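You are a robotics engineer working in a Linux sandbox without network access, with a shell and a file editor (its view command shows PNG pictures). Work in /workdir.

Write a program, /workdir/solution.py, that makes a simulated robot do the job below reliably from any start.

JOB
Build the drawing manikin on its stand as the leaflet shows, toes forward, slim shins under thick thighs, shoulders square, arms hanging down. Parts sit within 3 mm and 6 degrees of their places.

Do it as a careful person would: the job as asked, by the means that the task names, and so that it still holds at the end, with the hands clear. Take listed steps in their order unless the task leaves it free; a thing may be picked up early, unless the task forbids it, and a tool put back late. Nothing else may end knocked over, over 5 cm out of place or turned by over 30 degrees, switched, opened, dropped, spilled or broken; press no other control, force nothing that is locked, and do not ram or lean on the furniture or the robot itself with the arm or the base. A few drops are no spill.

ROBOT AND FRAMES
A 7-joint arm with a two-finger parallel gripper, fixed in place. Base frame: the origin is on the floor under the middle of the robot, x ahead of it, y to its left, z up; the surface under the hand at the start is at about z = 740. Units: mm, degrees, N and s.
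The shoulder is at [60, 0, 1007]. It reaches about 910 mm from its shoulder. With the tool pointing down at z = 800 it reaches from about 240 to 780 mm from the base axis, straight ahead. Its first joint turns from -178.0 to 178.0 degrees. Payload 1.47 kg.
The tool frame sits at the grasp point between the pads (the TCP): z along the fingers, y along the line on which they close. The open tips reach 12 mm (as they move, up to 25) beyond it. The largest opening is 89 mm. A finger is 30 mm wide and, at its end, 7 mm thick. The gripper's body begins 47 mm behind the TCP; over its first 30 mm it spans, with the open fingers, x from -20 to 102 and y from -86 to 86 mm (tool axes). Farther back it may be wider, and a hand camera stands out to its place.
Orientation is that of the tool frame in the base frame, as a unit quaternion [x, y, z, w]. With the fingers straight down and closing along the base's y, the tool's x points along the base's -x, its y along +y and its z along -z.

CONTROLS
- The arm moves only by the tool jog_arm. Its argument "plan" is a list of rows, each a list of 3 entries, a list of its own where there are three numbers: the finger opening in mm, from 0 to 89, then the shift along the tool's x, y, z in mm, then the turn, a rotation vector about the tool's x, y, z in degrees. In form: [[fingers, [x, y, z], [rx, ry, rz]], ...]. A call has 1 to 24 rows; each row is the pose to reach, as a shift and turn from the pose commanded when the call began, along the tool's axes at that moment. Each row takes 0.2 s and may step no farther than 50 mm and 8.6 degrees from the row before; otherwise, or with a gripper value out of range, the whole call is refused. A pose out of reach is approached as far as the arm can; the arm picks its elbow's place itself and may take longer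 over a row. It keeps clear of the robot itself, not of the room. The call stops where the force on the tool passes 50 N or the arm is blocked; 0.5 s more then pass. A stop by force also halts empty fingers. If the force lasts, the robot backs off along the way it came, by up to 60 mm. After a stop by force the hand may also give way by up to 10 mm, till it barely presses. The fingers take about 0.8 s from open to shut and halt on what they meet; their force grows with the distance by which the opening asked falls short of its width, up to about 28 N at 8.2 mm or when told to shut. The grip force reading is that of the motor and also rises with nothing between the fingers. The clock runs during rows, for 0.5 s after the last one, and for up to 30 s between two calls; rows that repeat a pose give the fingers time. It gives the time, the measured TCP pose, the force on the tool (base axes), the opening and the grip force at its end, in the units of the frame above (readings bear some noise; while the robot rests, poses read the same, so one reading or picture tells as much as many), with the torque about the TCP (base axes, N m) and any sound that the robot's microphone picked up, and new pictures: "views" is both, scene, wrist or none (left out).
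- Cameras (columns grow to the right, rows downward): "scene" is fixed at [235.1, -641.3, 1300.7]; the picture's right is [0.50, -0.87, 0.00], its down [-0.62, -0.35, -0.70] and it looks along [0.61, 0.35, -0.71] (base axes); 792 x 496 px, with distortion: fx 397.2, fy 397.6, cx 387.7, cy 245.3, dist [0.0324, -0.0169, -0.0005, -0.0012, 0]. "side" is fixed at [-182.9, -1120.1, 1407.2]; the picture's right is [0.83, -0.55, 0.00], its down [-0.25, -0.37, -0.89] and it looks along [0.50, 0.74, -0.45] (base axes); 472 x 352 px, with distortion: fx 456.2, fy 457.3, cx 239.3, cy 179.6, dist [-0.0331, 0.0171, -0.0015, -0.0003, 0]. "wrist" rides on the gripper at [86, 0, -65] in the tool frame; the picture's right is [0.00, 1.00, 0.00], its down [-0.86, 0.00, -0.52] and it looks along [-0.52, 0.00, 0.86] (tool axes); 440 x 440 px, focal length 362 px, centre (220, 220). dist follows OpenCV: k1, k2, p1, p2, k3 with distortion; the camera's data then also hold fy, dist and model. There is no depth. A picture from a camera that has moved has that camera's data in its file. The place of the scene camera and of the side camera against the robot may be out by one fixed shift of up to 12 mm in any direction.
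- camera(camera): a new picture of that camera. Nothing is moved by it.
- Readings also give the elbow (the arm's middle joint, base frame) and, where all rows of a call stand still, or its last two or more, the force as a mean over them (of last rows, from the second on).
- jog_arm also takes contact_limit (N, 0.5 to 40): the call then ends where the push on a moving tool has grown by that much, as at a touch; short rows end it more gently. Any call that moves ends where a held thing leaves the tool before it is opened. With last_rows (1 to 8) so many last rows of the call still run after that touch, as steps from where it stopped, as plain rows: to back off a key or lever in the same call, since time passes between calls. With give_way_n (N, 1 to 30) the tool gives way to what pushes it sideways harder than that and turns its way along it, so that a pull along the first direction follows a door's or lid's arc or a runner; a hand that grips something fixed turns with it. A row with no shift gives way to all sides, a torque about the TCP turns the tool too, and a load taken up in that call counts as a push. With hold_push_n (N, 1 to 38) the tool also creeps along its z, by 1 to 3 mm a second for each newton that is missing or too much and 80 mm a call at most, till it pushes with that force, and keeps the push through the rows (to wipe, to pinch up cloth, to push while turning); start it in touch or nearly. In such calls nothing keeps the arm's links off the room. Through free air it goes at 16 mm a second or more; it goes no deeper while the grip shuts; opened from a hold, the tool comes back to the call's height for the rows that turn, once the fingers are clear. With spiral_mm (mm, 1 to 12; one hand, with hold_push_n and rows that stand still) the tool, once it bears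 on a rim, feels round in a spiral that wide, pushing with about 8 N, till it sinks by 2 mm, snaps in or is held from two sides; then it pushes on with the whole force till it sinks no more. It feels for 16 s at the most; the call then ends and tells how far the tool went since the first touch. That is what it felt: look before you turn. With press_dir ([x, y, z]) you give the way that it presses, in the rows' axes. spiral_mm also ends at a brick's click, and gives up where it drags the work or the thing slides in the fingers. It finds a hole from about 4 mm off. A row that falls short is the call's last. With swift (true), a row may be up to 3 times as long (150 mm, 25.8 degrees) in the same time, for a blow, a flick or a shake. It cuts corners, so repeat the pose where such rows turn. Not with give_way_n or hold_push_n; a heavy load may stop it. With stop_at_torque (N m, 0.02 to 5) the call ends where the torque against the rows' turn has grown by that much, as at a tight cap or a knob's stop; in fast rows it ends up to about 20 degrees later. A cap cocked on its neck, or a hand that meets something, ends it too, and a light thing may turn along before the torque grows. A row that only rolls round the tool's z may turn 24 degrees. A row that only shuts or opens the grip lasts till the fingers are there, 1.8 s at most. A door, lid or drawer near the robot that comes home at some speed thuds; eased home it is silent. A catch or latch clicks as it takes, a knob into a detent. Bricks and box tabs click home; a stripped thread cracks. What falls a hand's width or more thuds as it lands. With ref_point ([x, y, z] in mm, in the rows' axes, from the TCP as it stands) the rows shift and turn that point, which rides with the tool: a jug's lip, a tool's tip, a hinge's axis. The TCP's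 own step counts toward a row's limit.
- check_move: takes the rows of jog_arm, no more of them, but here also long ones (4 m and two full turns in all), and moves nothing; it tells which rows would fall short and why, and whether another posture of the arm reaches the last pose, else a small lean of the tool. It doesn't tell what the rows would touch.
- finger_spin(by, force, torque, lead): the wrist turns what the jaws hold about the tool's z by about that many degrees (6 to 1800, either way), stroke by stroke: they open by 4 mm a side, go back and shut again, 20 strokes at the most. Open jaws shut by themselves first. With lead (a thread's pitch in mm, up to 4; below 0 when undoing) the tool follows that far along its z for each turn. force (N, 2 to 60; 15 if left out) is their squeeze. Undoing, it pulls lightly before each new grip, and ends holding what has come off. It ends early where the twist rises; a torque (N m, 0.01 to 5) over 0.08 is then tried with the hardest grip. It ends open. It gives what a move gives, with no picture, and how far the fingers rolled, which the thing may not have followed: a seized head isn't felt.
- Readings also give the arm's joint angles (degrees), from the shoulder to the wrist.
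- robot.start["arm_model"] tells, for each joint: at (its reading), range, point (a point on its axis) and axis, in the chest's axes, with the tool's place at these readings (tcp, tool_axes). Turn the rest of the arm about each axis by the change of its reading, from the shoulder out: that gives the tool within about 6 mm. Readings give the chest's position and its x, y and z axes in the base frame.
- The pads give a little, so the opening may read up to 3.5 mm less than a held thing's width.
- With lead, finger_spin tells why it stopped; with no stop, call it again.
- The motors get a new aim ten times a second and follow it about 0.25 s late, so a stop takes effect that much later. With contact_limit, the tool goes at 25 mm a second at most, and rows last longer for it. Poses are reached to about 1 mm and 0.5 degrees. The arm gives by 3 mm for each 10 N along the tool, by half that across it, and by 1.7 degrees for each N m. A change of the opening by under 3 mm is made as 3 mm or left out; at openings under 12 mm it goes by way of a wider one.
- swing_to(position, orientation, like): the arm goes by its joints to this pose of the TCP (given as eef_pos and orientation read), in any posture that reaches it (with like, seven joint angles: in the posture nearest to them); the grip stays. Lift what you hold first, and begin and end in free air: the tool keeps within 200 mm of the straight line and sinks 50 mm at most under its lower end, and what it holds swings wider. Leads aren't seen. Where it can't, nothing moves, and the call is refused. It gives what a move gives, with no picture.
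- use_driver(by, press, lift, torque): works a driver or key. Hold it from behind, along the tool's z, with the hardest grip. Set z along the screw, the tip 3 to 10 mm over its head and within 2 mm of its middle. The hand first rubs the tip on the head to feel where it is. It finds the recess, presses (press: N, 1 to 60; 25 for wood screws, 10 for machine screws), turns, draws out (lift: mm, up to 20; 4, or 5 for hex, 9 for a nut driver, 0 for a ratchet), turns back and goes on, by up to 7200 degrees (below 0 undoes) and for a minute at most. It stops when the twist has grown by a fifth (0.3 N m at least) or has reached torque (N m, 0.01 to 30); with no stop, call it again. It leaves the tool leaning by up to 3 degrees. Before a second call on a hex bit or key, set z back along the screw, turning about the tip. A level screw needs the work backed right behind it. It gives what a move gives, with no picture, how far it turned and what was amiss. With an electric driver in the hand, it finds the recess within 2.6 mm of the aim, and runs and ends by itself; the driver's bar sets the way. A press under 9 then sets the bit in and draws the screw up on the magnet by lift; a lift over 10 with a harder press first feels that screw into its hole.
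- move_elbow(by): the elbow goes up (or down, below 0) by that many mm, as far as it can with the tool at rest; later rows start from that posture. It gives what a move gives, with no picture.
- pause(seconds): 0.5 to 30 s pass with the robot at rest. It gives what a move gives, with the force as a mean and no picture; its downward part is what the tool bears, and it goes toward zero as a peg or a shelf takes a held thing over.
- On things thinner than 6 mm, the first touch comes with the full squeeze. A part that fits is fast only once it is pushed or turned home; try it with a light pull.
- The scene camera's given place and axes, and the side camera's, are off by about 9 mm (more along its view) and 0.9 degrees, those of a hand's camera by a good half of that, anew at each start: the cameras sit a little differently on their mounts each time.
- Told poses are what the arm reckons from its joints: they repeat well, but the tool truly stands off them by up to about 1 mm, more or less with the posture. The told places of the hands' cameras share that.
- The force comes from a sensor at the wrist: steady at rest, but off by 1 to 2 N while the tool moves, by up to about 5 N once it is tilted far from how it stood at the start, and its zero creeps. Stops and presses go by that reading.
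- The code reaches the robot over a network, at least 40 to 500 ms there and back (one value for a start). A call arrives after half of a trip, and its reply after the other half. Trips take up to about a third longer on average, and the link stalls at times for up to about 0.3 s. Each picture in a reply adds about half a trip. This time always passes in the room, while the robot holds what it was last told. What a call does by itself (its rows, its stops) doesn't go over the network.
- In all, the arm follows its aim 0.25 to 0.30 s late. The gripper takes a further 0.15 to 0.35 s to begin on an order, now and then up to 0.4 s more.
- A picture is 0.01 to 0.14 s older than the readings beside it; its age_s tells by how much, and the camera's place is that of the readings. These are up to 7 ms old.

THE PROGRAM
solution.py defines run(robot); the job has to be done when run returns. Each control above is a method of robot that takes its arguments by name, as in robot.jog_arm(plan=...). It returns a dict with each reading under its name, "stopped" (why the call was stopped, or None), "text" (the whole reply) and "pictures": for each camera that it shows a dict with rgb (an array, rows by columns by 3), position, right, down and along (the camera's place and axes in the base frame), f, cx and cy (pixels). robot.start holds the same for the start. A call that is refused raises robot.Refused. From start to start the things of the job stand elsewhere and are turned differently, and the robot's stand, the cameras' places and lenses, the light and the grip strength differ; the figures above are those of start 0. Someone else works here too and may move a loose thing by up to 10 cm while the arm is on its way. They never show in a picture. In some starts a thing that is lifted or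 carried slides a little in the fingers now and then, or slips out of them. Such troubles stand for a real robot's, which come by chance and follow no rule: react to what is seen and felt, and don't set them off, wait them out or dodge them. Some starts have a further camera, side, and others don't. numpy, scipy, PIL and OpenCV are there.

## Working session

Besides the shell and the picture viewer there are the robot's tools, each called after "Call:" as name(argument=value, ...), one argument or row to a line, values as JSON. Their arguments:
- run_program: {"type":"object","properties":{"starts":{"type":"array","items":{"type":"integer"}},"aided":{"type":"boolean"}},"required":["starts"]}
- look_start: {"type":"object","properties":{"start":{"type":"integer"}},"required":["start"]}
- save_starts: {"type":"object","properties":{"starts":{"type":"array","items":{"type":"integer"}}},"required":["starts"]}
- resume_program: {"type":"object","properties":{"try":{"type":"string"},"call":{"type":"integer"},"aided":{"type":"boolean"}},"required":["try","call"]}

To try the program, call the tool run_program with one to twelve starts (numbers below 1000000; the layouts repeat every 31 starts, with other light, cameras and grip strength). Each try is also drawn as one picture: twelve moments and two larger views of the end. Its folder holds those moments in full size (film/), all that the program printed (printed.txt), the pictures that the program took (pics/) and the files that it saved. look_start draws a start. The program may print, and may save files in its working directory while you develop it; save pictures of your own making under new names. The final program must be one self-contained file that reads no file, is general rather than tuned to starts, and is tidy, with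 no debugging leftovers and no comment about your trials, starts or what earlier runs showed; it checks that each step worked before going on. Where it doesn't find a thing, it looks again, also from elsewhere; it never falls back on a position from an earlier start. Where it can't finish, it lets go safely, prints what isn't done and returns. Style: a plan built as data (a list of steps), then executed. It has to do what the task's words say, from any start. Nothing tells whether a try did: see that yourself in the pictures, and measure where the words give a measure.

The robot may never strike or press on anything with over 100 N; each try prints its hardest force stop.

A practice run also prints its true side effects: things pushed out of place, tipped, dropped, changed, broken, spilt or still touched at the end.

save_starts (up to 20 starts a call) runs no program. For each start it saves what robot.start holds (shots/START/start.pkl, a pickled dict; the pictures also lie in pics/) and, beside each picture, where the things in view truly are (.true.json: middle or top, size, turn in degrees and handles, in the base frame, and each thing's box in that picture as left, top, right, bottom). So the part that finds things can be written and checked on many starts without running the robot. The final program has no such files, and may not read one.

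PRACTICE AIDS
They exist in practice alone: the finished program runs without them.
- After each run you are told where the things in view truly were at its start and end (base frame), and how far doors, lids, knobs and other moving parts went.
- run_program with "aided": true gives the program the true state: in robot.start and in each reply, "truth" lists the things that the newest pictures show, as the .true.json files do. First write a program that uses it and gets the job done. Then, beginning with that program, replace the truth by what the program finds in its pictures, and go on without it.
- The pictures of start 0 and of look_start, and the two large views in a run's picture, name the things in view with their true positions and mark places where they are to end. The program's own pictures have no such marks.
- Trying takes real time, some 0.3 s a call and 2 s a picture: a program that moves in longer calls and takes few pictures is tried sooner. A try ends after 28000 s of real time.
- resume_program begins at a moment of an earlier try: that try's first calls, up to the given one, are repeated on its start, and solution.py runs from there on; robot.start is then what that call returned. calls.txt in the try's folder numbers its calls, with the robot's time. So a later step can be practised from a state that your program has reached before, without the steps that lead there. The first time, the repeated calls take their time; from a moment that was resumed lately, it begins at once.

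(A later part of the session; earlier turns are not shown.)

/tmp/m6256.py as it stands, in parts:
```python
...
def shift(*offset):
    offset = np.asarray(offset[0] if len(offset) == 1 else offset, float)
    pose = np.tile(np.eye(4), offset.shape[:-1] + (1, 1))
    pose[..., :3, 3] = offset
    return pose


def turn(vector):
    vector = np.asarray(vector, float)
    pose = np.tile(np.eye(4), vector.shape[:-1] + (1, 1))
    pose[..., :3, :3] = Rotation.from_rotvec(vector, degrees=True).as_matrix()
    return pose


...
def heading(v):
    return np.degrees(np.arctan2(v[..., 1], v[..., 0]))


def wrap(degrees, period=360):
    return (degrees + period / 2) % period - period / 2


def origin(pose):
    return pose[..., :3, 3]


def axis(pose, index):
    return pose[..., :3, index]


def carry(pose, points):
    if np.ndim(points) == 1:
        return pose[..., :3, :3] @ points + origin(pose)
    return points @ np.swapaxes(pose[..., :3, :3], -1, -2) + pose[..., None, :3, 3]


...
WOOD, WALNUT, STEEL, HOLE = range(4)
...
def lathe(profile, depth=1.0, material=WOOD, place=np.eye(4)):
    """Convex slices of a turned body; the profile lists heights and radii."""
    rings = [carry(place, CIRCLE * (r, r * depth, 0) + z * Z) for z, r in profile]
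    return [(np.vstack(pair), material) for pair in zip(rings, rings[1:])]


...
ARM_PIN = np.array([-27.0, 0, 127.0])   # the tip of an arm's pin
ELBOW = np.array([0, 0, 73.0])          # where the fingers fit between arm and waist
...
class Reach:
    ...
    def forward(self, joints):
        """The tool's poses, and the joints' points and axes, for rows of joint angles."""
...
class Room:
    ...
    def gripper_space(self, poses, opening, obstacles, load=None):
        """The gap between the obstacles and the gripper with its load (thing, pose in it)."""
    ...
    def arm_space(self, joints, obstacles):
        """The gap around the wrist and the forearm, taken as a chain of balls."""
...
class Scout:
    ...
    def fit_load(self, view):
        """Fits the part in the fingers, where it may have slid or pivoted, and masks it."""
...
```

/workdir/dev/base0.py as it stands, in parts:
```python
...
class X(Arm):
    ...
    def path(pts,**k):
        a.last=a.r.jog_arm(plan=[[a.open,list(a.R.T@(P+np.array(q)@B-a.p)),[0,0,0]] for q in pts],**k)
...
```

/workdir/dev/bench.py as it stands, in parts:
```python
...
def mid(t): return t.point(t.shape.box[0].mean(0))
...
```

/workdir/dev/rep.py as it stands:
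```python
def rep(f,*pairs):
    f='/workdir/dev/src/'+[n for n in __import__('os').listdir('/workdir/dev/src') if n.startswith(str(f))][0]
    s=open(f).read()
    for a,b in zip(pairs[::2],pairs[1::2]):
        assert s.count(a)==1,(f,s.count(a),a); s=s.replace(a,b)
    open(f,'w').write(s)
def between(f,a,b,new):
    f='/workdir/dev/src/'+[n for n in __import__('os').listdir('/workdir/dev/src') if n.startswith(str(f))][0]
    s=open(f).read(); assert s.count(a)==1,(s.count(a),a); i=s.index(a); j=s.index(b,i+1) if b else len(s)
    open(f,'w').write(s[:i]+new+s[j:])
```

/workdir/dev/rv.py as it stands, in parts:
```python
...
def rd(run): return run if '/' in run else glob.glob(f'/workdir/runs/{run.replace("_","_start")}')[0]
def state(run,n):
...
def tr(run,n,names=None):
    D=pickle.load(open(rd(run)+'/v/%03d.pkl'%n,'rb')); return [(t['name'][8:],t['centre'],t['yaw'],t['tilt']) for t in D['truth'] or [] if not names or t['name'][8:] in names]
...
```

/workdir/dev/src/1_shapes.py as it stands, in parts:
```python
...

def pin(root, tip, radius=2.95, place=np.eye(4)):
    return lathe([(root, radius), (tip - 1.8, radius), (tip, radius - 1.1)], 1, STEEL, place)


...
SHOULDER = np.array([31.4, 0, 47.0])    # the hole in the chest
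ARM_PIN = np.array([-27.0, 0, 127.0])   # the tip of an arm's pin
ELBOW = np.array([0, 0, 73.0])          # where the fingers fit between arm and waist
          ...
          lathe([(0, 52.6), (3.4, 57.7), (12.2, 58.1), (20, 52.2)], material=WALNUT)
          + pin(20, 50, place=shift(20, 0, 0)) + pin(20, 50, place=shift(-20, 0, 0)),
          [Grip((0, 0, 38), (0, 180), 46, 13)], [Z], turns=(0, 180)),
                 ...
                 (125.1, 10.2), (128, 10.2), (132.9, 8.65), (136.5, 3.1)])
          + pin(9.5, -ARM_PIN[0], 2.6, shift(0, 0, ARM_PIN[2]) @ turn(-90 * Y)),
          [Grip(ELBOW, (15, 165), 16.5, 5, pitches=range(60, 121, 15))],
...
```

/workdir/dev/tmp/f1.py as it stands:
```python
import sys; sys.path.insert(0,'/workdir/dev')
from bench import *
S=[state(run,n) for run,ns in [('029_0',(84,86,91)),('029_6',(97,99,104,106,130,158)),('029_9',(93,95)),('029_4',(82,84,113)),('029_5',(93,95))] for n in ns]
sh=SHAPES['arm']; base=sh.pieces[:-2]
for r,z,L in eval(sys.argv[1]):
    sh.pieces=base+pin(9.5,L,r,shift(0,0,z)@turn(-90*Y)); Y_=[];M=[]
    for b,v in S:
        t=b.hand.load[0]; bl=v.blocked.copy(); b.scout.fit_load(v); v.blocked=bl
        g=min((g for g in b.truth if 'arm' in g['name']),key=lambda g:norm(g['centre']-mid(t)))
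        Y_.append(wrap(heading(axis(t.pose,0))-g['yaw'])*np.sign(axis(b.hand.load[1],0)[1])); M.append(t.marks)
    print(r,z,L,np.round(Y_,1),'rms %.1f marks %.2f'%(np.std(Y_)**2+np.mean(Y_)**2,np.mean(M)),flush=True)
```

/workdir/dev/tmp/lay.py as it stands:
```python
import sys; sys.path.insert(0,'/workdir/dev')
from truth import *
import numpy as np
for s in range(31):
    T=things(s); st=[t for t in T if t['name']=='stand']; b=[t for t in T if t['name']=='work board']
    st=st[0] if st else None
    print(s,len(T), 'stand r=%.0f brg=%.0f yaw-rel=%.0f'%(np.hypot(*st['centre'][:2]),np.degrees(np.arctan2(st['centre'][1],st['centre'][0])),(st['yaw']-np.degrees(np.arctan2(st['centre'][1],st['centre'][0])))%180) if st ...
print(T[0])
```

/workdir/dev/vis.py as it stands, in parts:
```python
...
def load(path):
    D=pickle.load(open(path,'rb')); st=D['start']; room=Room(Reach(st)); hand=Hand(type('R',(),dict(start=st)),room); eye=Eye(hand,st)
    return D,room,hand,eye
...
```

View /workdir/start0/pics/000_scene.png

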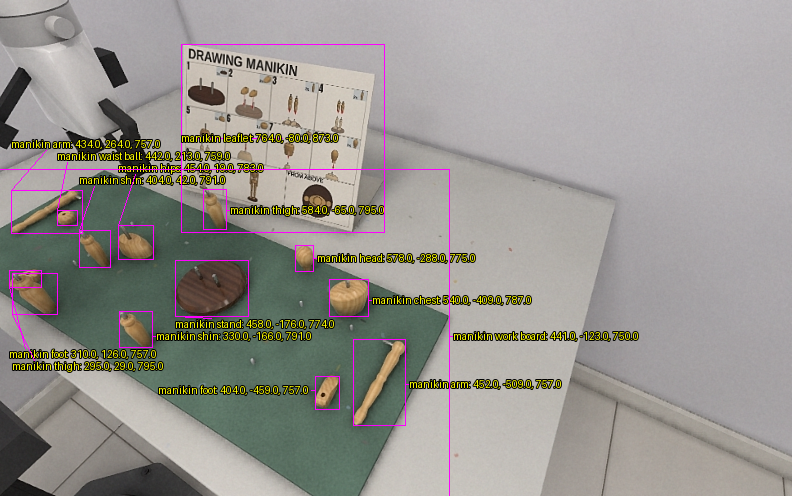

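```bash
cd /workdir/dev; export OMP_NUM_THREADS=1; time python tmp/f1.py "[(2.95,126.5,27),(2.95,126.65,27),(2.95,126.8,27),(2.8,126.65,27),(2.95,126.65,26.5),(2.95,126.65,27.5)]"; grep -n "STEP left arm" -A70 ../runs/029_start6/notes.txt | cut -c1-200
```

```text
2.95 126.5 27 [-0.7 -0.8 -1.1 -0.6 -0.5  0.8  0.8  0.8  0.6 -0.3 -0.5 -1.1 -0.9 -1.1 -0.1 -0. ] rms 0.5 marks 0.22
2.95 126.65 27 [ 0.3  0.2 -0.4 -0.   0.1  1.6  1.5  1.5  1.2  0.6  0.3 -0.1 -0.1 -0.4  1.1  1. ] rms 0.7 marks 0.23
2.95 126.8 27 [1.  1.2 0.7 0.5 0.7 2.3 2.2 2.2 1.6 1.7 1.2 0.8 0.8 0.1 1.9 1.8] rms 2.1 marks 0.24
2.8 126.65 27 [1.8 2.5 1.3 0.4 0.6 1.8 1.7 2.  1.3 2.3 1.6 1.1 0.9 0.3 3.8 4.2] rms 4.1 marks 0.37
2.95 126.65 26.5 [ 0.6  0.9  0.3  0.4  0.4  2.2  1.5  1.8  1.2  1.3  0.6 -0.3 -0.1 -0.4  1.6  1.5] rms 1.3 marks 0.16
2.95 126.65 27.5 [-0.7 -0.1 -0.6 -0.4 -0.3  1.4  1.6  2.   0.9 -0.1 -0.5 -0.6 -0.8 -0.9  0.6  0.4] rms 0.8 marks 0.18
196:1288  95 STEP left arm
197-1297  96 take arm 38.51 7.50 [  5.56 -20.76  73.   -58.11 -75.73 -58.11] [-2.38  2.4   0.06] 1.00 165.00
198-1304  96 width 16.80 [-0.38  0.4   0.1 ]
199-1323  97 load arm [-0.26  0.12  0.83  1.12 -0.21  0.02] 1.00 0.04 175.00
200-1327  98 load arm [-0.23  0.14  0.77  1.38 -0.16  0.03] 1.00 0.04 174.00
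201-1330  99 load arm [-0.26  0.14  0.8   1.23 -0.19  0.03] 1.00 0.12 176.00
202-1332  99 sight 3 ((chest [-0.37  2.06 -0.39  0.88  0.03  0.94] 0.91 185.00))
203-1332  99 mouth [18.04 -0.82 -0.69]
204-1364  99 sweep 0 True [-8.95 -0.11 -0.57]
205-1370 100 load arm [-0.08 -0.    0.65 -0.3  -0.17  0.05] 1.00 0.10 175.00
206-1371 100 depth [-23.21   2.04  46.91] 0.44 [ 1.26  1.95 -0.21  1.47 -0.95  5.97]
207-1435 101 load arm [ 0.2   0.    0.29 -0.09 -0.01 -0.05] 1.00 0.00 123.00
208-1436 101 depth [-14.48   0.87  46.94] 0.34 [ 1.04  0.31 -0.21  1.6   0.15 -1.85]
209-1457 102 after left arm [-1.34  0.05 -0.77  0.06  0.49 -1.12] (1.03 1.23) 1.00 130.00
210-1457 102 STEP right arm
211-1467 103 take arm 40.00 0 [  5.18  19.31  73.    58.11 -75.73  58.11] [ 2.3  -2.29  0.08] 1.00 164.00
212-1475 103 width 16.80 [-0.1  -0.19 -0.14]
213-1491 104 load arm [ 0.31 -0.04  0.39 -1.42 -0.1  -0.23] 0.91 -0.21 171.00
214-1495 105 load arm [ 0.17 -0.05  0.56 -1.4  -0.1  -0.21] 0.88 0.06 172.00
215-1499 106 load arm [ 0.21 -0.06  0.47 -1.79 -0.12 -0.21] 0.91 0.09 171.00
216-1500 106 sight 3 ((chest [-0.25  1.07 -0.83  0.1  -0.13 -4.41] 0.72 158.00))
217-1500 106 mouth [17.24 -1.42 -1.06]
218-1525 106 sweep 0 True [-8.5   0.06  0.07]
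219-1531 107 load arm [ 0.24  0.04  0.46 -0.61 -0.15 -0.26] 0.95 -0.24 169.00
220-1533 107 depth [30.25 -0.63 46.  ] 0.57 [-7.07 -0.15  0.11  0.08 -0.62 -1.25]
221-1569 107 sweep 1.80 True [-10.06   1.78   0.36]
222-1574 108 load arm [ 0.31  0.06  0.4  -0.1  -0.19 -0.25] 0.95 -0.47 168.00
223-1576 108 depth [20.99  1.19 46.62] 0.48 [ 0.86 -0.5  -0.49 -0.55 -1.49 -2.79]
224-1640 109 load arm [ 0.43  0.11  0.18  0.07 -0.04 -0.17] 0.91 0.00 104.00
225-1641 109 depth [16.61  4.76 47.74] 0.67 [-2.95 -1.25 -0.55  2.39 -0.29 -4.21]
226-1690 110 load arm [ 0.5   0.03  0.22  0.1  -0.2  -0.16] 0.92 0.00 119.00
227-1692 110 depth [16.38  4.63 47.7 ] 0.67 [-3.5  -1.51 -0.51  2.11  0.01 -5.27]
228-1739 111 load arm [ 0.46  0.04  0.21  0.16 -0.2  -0.15] 0.92 0.00 114.00
229-1741 111 depth [16.24  4.87 47.77] 0.62 [-3.45 -1.23 -0.51  2.26 -0.56 -4.97]
230-1741 111 TROUBLE the right arm does not go home
231-1741 111 STEP free hand
232-1762 112 load arm [ 0.18 -0.05  0.5  -1.75 -0.16 -0.21] 0.92 0.25 171.00
233-1791 112 STEP overview
234-1891 126 filled left foot 0.99
235-1891 126 filled right foot 0.99
236-1891 126 filled left shin 0.99
237-1891 126 filled right shin 0.99
238-1891 126 filled left thigh 0.96
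239-1891 126 filled right thigh 0.98
240-1891 126 filled hips 0.98
241-1891 126 filled waist ball 0.98
242-1891 126 filled chest 0.98
243-1891 126 filled head 0.94
244-1891 126 filled left arm 0.97
245-1891 126 filled right arm 0.50
246-1895 126 patch 264 arm [198.46 412.52 758.53] [0.27 0.96 0.03] 1.08 1.00
247-1896 126 stock [ -4.69  -3.2  -10.44  -0.25   0.12  -0.53] [287.24 410.88 749.  ] [391.73 432.29 749.    -0.    -0.   -98.1 ] () (stand left foot right foot left shin right shin left thigh right t
248-1896 126 STEP stand
249-1896 126 STEP right arm
250-1929 127 take arm 38.64 7.50 [  5.56  20.76  73.    58.11 -75.73  58.11] [-0.12 -0.28  0.  ] 1.00 165.00
251-1937 127 width 16.80 [-0.29 -0.22 -0.37]
252-1957 128 load arm [ 0.11 -0.06  0.36 -1.01 -0.23  0.02] 0.92 -0.19 177.00
253-1962 129 load arm [-0.07 -0.06  0.52 -0.86 -0.24  0.03] 0.89 0.21 176.00
254-1966 130 load arm [ 0.02 -0.08  0.45 -1.38 -0.26  0.02] 0.91 0.02 177.00
255-1967 130 sight 3 ((chest [-0.05  0.57 -0.66 -1.46 -0.29 -4.84] 0.66 167.00))
256-1967 130 mouth [17.35 -0.88 -0.79]
257-1998 130 sweep 0 True [-8.13  0.4  -0.45]
258-2003 131 load arm [-0.    0.03  0.43 -0.49 -0.28 -0.03] 0.95 -0.27 175.00
259-2005 131 depth [30.38 -0.2  45.8 ] 0.69 [-7.5  -0.8   0.02  0.29 -0.33 -0.11]
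260-2040 131 sweep 1.80 True [-9.54  1.21 -0.05]
261-2045 132 load arm [ 0.01  0.03  0.39 -0.61 -0.27 -0.04] 0.94 -0.19 176.00
262-2048 132 depth [29.82  2.31 46.29] 0.71 [-7.43 -0.72  0.03  0.32 -0.74 -0.62]
263-2086 132 sweep -1.80 True [-8.91 -1.81 -0.54]
264-2092 133 load arm [-0.05  0.01  0.47 -0.67 -0.29 -0.02] 0.95 0.14 176.00
265-2093 133 depth [30.15 -0.99 45.8 ] 0.59 [-7.76 -0.87  0.18  0.33 -0.02 -1.06]
266-2111 134 load arm [ 0.08 -0.08  0.34 -1.3  -0.22  0.01] 0.89 -0.12 177.00
real	0m47.377s
user	0m46.751s
sys	0m0.293s
```

```bash
cd /workdir/dev; export OMP_NUM_THREADS=1; cat > tmp/e1.py <<'E'
import sys; sys.path.insert(0,'/workdir/dev')
from rep import *
rep(1,"np.array([-27.0, 0, 127.0])   #","np.array([-27.0, 0, 126.55])  #","pin(9.5, -ARM_PIN[0], 2.6, shift(","pin(9.5, -ARM_PIN[0], shift(",
"def pin(root, tip, radius=2.95, place=np.eye(4)):\n    return lathe([(root, radius), (tip - 1.8, radius), (tip, radius - 1.1)], 1, STEEL, place)",
"def pin(root, tip, place=np.eye(4)):\n    return lathe([(root, 2.95), (tip - 1.8, 2.95), (tip, 1.85)], 1, STEEL, place)",
"place=shift(20, 0, 0)) + pin(20, 50, place=shift(-20, 0, 0))","shift(20, 0, 0)) + pin(20, 50, shift(-20, 0, 0))")
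E
python tmp/e1.py; python rv.py 029_6 106 107 108 109; for n in 106 107 108 109; do python -c "
from rv import *
print(tr('029_6',$n,['chest','head','arm','hips']))"; done
```

```text
[('hips', [392.0, 432.0, 967.0], 81.0, 0), ('chest', [392.0, 432.0, 1025.0], -99.0, 0), ('head', [392.0, 432.0, 1075.0], 52.0, 0), ('arm', [405.0, 522.0, 976.0], 83.0, 0), ('arm', [388.0, 401.0, 975.0], -99.0, 1)]
[('hips', [391.0, 425.0, 967.0], 81.0, 0), ('chest', [391.0, 424.0, 1025.0], -99.0, 1), ('head', [391.0, 424.0, 1076.0], 51.0, 1), ('arm', [399.0, 473.0, 975.0], 84.0, 0), ('arm', [386.0, 393.0, 975.0], -99.0, 1)]
[('hips', [392.0, 432.0, 967.0], 81.0, 0), ('chest', [392.0, 432.0, 1025.0], -99.0, 0), ('head', [392.0, 432.0, 1075.0], 52.0, 0), ('arm', [397.0, 471.0, 975.0], 83.0, 0), ('arm', [387.0, 400.0, 975.0], -98.0, 1)]
[('hips', [392.0, 432.0, 967.0], 81.0, 0), ('chest', [392.0, 432.0, 1025.0], -98.0, 0), ('head', [392.0, 431.0, 1075.0], 53.0, 0), ('arm', [397.0, 464.0, 976.0], 83.0, 0), ('arm', [388.0, 400.0, 975.0], -98.0, 1)]
```

View /tmp/a.png

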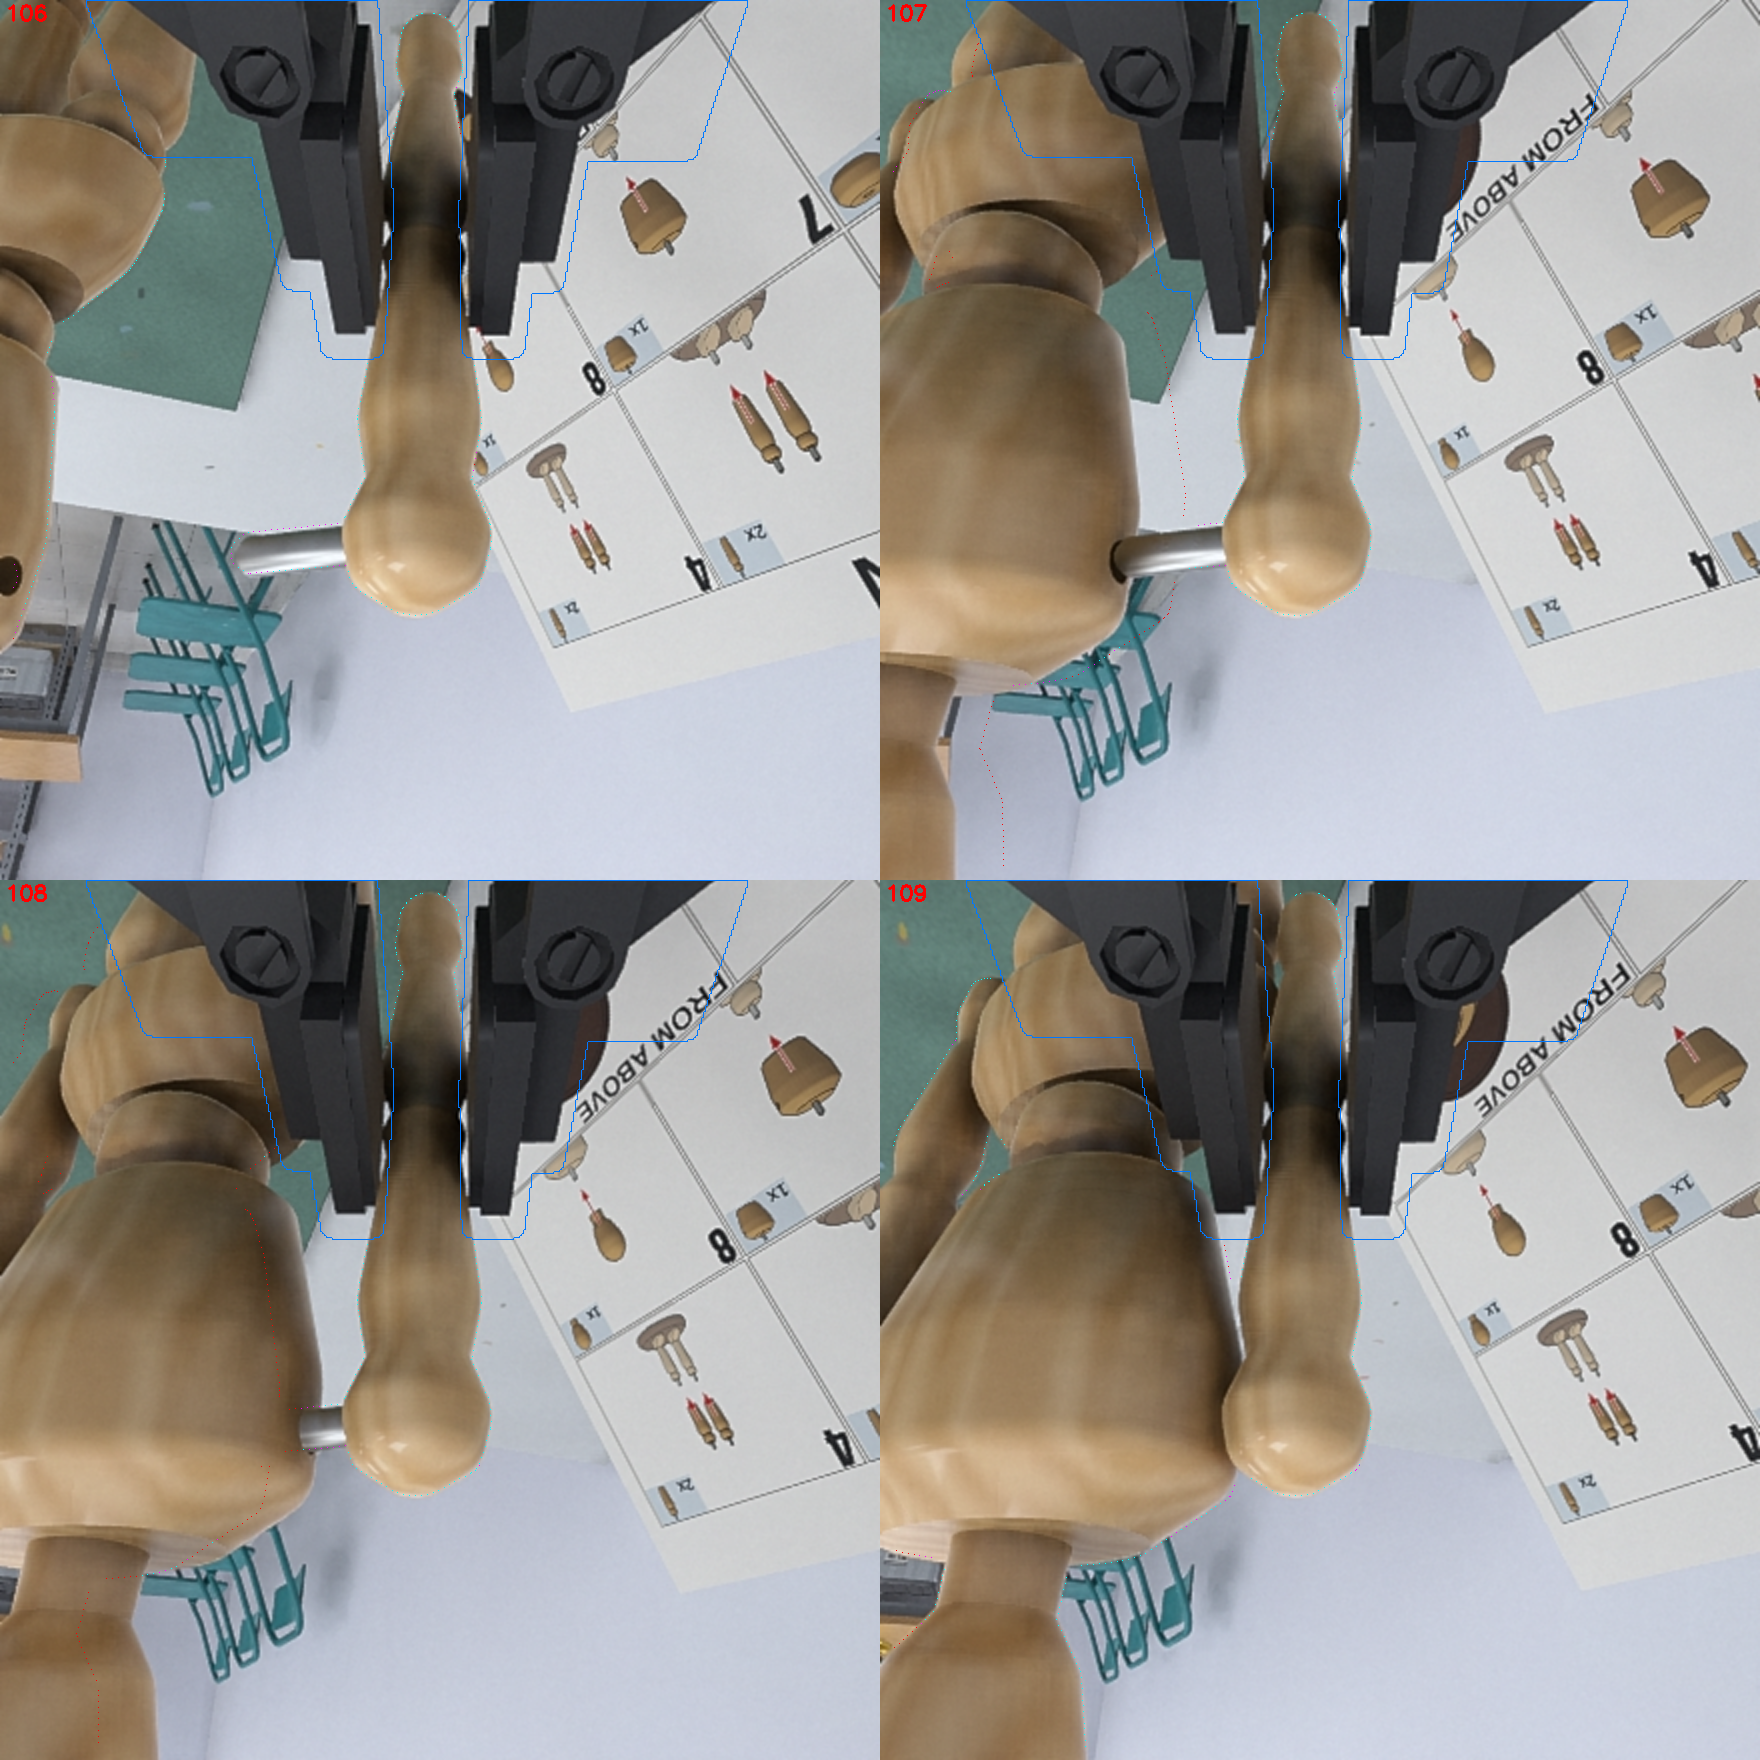

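```bash
cd /workdir/dev; export OMP_NUM_THREADS=1; grep -h "refused" ../runs/029_*/notes.txt | cut -c1-230 | awk 'NR%3==0' | head -14; cat > tmp/f3.py <<'E'
import sys; sys.path.insert(0,'/workdir/dev')
from rv import *
import re
for run in ['029_0','029_2','029_4','029_5','029_6','029_9']:
    b,v=state(run,20); r=b.room
    L=[l for l in open(rd(run)+'/notes.txt') if ' refused [' in l]
    Q=[np.array([[float(x) for x in m.split()] for m in re.findall(r'\[([^\]]*)\]',l)]) for l in L]
    for q in Q:
        if np.abs(q[0]-q[1]).max()<14:
            tool,pts,_=r.reach.forward(q); print(run,q[1],origin(tool[1]),axis(tool[1],2),'col',r.gripper_space(tool,89,r.column)[1].round(),r.arm_space(q,r.column)[1].round())
    ok=[]
    for f in sorted(glob.glob(rd(run)+'/v/*.pkl')):
        D=pickle.load(open(f,'rb')); q=D['joints'][None]; ok.append((r.gripper_space(D['pose'][None],D['width'],r.column)[0].round(),r.arm_space(q,r.column)[0].round(),q[0,3].round(),q[0,5].round()))
    print(run,'ok tightest',np.array(sorted(ok)[:3]).tolist(),np.array(sorted(ok,key=lambda o:o[1])[:3]).tolist())
print(r.reach.limits.T)
E
python tmp/f3.py
```

```text
2176 119 refused [ -56.5  -42.    -1.8  140.     4.2   88.  -148.6] [ -53.73  -49.36   -0.9   143.02    7.13   95.49 -144.72]
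2352 139 refused [ -56.5  -41.8   -1.9  139.8    4.2   88.3 -148.3] [ -50.96  -56.71    0.    146.03   10.07  102.97 -140.84]
2001 118 refused [ -49.5  -12.1   -2.2  119.3   -2.7   65.  -158.8] [ -69.8   -39.4     0.    140.07    0.73   78.4  -158.35]
2005 118 TROUBLE a move was refused: it found no way there; nothing moved
2139 134 refused [ -62.2  -32.9   -2.7  135.1   -1.3   74.9 -157.2] [ -69.8   -39.4     0.    140.07    0.73   78.4  -158.35]
2269 150 refused [ -61.   -26.1   -0.2  130.    -0.5   71.5 -159.4] [ -69.8   -39.4     0.    140.07    0.73   78.4  -158.35]
029_0 [ -53.73  -49.36   -0.9   143.02    7.13   95.49 -144.72] [ 198.64 -139.78 1039.99] [ 0.02  0.21 -0.98] col 61.0 112.0
029_0 [ -53.73  -49.26   -0.95  142.92    7.13   95.64 -144.57] [ 198.39 -139.65 1040.24] [ 0.02  0.21 -0.98] col 61.0 113.0
029_0 ok tightest [[99.0, 43.0, 160.0, 49.0], [99.0, 61.0, 155.0, 48.0], [99.0, 61.0, 156.0, 64.0]] [[99.0, 43.0, 160.0, 49.0], [99.0, 61.0, 155.0, 48.0], [99.0, 61.0, 156.0, 64.0]]
029_2 ok tightest [[99.0, 124.0, 130.0, 47.0], [99.0, 130.0, 61.0, 75.0], [99.0, 130.0, 80.0, 63.0]] [[99.0, 124.0, 130.0, 47.0], [99.0, 130.0, 80.0, 63.0], [99.0, 130.0, 61.0, 75.0]]
029_4 ok tightest [[69.0, 95.0, 149.0, 87.0], [99.0, 35.0, 160.0, 90.0], [99.0, 36.0, 160.0, 89.0]] [[99.0, 35.0, 160.0, 90.0], [99.0, 36.0, 160.0, 89.0], [99.0, 36.0, 160.0, 89.0]]
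029_5 ok tightest [[99.0, 104.0, 139.0, 46.0], [99.0, 111.0, 135.0, 46.0], [99.0, 116.0, 144.0, 82.0]] [[99.0, 104.0, 139.0, 46.0], [99.0, 111.0, 135.0, 46.0], [99.0, 116.0, 144.0, 82.0]]
029_6 ok tightest [[99.0, 51.0, 156.0, 84.0], [99.0, 52.0, 155.0, 81.0], [99.0, 58.0, 154.0, 80.0]] [[99.0, 51.0, 156.0, 84.0], [99.0, 52.0, 155.0, 81.0], [99.0, 58.0, 154.0, 80.0]]
029_9 [ -69.8   -39.4     0.    140.07    0.73   78.4  -158.35] [ 161.41 -267.03 1033.92] [ 0.02 -0.01 -1.  ] col 99.0 127.0
029_9 [ -69.8   -39.4     0.    140.07    0.73   78.4  -158.35] [ 161.41 -267.03 1033.92] [ 0.02 -0.01 -1.  ] col 99.0 127.0
029_9 [ -69.8   -39.4     0.    140.07    0.73   78.4  -158.35] [ 161.41 -267.03 1033.92] [ 0.02 -0.01 -1.  ] col 99.0 127.0
029_9 [ -69.8   -39.4     0.    140.07    0.73   78.4  -158.35] [ 161.41 -267.03 1033.92] [ 0.02 -0.01 -1.  ] col 99.0 127.0
029_9 [ -69.8   -39.4     0.    140.07    0.73   78.4  -158.35] [ 161.41 -267.03 1033.92] [ 0.02 -0.01 -1.  ] col 99.0 127.0
029_9 [ -69.8   -39.4     0.    140.07    0.73   78.4  -158.35] [ 161.41 -267.03 1033.92] [ 0.02 -0.01 -1.  ] col 99.0 127.0
029_9 ok tightest [[99.0, 59.0, 156.0, 50.0], [99.0, 63.0, 154.0, 49.0], [99.0, 86.0, 146.0, 45.0]] [[99.0, 59.0, 156.0, 50.0], [99.0, 63.0, 154.0, 49.0], [99.0, 86.0, 146.0, 45.0]]
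[[-168. -109. -168.    4. -168.  -88. -168.]
 [ 168.  111.  168.  174.  168.  171.  168.]]
```

```bash
cd /workdir/dev; export OMP_NUM_THREADS=1; for s in 0 4 5 6 9; do echo "== $s"; grep -A1 "take arm" ../runs/029_start$s/notes.txt | grep -v "^--" | cut -c1-130; done; cat > tmp/f3.py <<'E'
import sys; sys.path.insert(0,'/workdir/dev')
from bench import *
import re
for run in ['029_0','029_4','029_5','029_6','029_9']:
    for l in open(rd(run)+'/notes.txt'):
        if ' take arm ' in l:
            n=int(l.split()[1])
            try: b,v=state(run,n+1)
            except Exception: continue
            if not b.hand.load: continue
            t=b.hand.load[0]; b.scout.fit_load(v); p=axis(b.hand.load[1],0)
            g=min((g for g in b.truth if 'arm' in g['name']),key=lambda g:norm(g['centre']-mid(t)))
            print(run,n,'roll %.1f'%np.degrees(np.arcsin(-p[2])),'err %.1f'%wrap(heading(axis(t.pose,0))-g['yaw']),'width',b.hand.width,carry(b.hand.load[1],ELBOW))
E
python tmp/f3.py
```

```text
== 0
1421  83 take arm 36.72 0 [  5.18 -19.31  73.   -58.11 -75.73 -58.11] [0.43 0.33 0.07] 0.99 171.00
1429  83 width 16.50 [ 0.   -0.09  0.25]
== 4
1278  81 take arm 36.12 7.50 [  5.56 -20.76  73.   -58.11 -75.73 -58.11] [-0.18 -0.31  0.09] 1.00 177.00
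1286  81 width 16.40 [-0.52  0.55  0.13]
1905 111 take arm 38.19 0 [  5.18 -19.31  73.   -58.11 -75.73 -58.11] [ 0.19 -0.11  0.07] 1.00 175.00
1914 111 width 16.80 [ 0.18  0.43 -0.03]
2342 124 take arm 40.00 7.50 [  5.56  20.76  73.    58.11 -75.73  58.11] [ 0.45 -0.23  0.13] 0.98 174.00
2351 124 width 16.40 [ 0.13  0.19 -0.21]
== 5
1262  92 take arm 37.86 7.50 [  5.56 -20.76  73.   -58.11 -75.73 -58.11] [-0.09 -0.45  0.05] 0.99 183.00
1271  92 width 16.30 [-0.23  0.66 -0.39]
== 6
1297  96 take arm 38.51 7.50 [  5.56 -20.76  73.   -58.11 -75.73 -58.11] [-2.38  2.4   0.06] 1.00 165.00
1304  96 width 16.80 [-0.38  0.4   0.1 ]
1467 103 take arm 40.00 0 [  5.18  19.31  73.    58.11 -75.73  58.11] [ 2.3  -2.29  0.08] 1.00 164.00
1475 103 width 16.80 [-0.1  -0.19 -0.14]
1929 127 take arm 38.64 7.50 [  5.56  20.76  73.    58.11 -75.73  58.11] [-0.12 -0.28  0.  ] 1.00 165.00
1937 127 width 16.80 [-0.29 -0.22 -0.37]
2521 155 take arm 37.05 7.50 [  5.56  20.76  73.    58.11 -75.73  58.11] [0.31 0.16 0.06] 1.00 165.00
2530 155 width 16.80 [ 0.17 -0.08  0.43]
== 9
1423  92 take arm 37.94 7.50 [  5.56 -20.76  73.   -58.11 -75.73 -58.11] [0.49 0.27 0.17] 1.00 186.00
1430  92 width 16.40 [ 0.04 -0.05  0.27]
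029_0 83 roll 3.9 err -0.4 width 16.5 [ 0.05 -0.18 20.59]
029_4 81 roll 3.6 err -0.7 width 16.4 [ 0.37  0.04 22.1 ]
029_4 111 roll 16.0 err -0.5 width 16.8 [-0.48  0.05 20.18]
029_4 124 roll 5.4 err 1.5 width 16.4 [-0.16  0.08 21.8 ]
029_5 92 roll 0.7 err 0.2 width 16.3 [ 0.43 -0.11 21.43]
029_6 96 roll 16.5 err -0.3 width 16.8 [ 0.08  0.02 22.27]
029_6 103 roll 14.6 err -1.3 width 16.8 [ 0.83  0.04 20.04]
029_6 127 roll 15.4 err -1.8 width 16.8 [ 0.21  0.04 21.26]
029_6 155 roll 13.9 err -0.6 width 16.8 [ 0.03  0.03 22.23]
029_9 92 roll 3.2 err -0.1 width 16.4 [ 0.16  0.01 22.22]
```

```bash
cd /workdir/dev; export OMP_NUM_THREADS=1; cat > tmp/f3.py <<'E'
import sys; sys.path.insert(0,'/workdir/dev')
from bench import *
for run,ns in [('029_0',range(84,95)),('029_4',range(82,92)),('029_4',range(125,130)),('029_5',range(93,100)),('029_9',range(93,100))]:
    out=[]
    for n in ns:
        b,v=state(run,n)
        if not b.hand.load: continue
        t=b.hand.load[0]
        g=min((g for g in b.truth if 'arm' in g['name']),key=lambda g:norm(g['centre']-mid(t)))
        x=turn(Z*g['yaw'])[:3,0]; out.append('%d:%.0f'%(n,np.degrees(np.arcsin(-x@axis(b.hand.pose,2)))))
    print(run,*out)
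E
python tmp/f3.py; cat tmp/t2.py
```

```text
029_0 84:4 85:4 86:3 87:4 88:4 89:4 90:3 91:3 92:3 93:4 94:4
029_4 82:3 83:3 84:3 85:2 86:3 87:3 88:3 89:2 90:2
029_4 125:4 126:4 127:4 128:3 129:3
029_5 93:1 94:1 95:1 96:1 97:1 98:1 99:1
029_9 93:3 94:3 95:3 96:2 97:3 98:2 99:2
import sys; sys.path.insert(0,'/workdir/dev')
from lay import *
for s in map(int,sys.argv[1:]):
    st,room,hand,eye=world(s); pl=Planner(room); stand=[t for t in room.things if t.shape.name=='stand'][0]; stand.home=np.eye(4)
    room.studs=room.studs[KDTree(np.vstack([carry(t.pose,t.shape.cloud) for t in room.things])).query(room.studs)[0]>8]
    t0=time.time(); d=pl.stand_turn(stand); out=[]
    if d: stand.pose=pl.twist(stand,d).goal
    if axis(stand.pose,1)@origin(stand.pose)<0: stand.pose=stand.pose@turn(Z*180)
    rel=(heading(axis(stand.pose,0))-heading(origin(stand.pose)))%180; q=hand.joints
    for t in room.things:
        if t.shape.round and t.up()[2]<.9: t.pose=t.pose@turn(Z*(heading(t.up())+90))
    for i,p in list(enumerate(PLAN))[2:14]:
        t1=time.time(); note=''
        try:
            for n in range(3):
                g,direct=pl.next_grasp(stand.pose,p,PLAN[i+1:])
                r1=room.route(q,g.pick.empty,g.way.opening); r2=room.route(g.pick.laden,g.place.laden,g.way.grip.width,(g.thing,inv(g.hold))); q=g.place.empty
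                g.thing.pose=g.goal
                if direct: break
                note+=f'R[{g.thing.shape.name[:2]}{g.cost:.0f}/{angle(axis(g.pick.pose,2),-Z):.0f}/{angle(axis(g.place.pose,2),-Z):.0f}]'
            else: raise Trouble('loop')
        except Trouble as e: out.append(f'FAIL {p.name} {note} {e};'); t=[t for t in room.things if t.home is None and t.shape.name==p.part][0]; t.home=1; t.pose=stand.pose@placed(p); continue
        g.thing.home=1; dt=time.time()-t1
        if g.cost>65 or note or dt>8: out.append(f'{p.part[:2]}{note}:{g.cost:.0f}/{angle(axis(g.pick.pose,2),-Z):.0f}/{angle(axis(g.place.pose,2),-Z):.0f}'+(f'roll{turn_vector(g.way.roll)[0]:.0f}' if norm(turn_vector(g.way.roll))>1 else '')+(f'({dt:.0f}s)' if dt>5 else ''))
    print('%2d r=%d turn %d rel %d'%(s,norm(origin(stand.pose)[:2]),d,rel),' '.join(out),round(time.time()-t0),flush=True)
```

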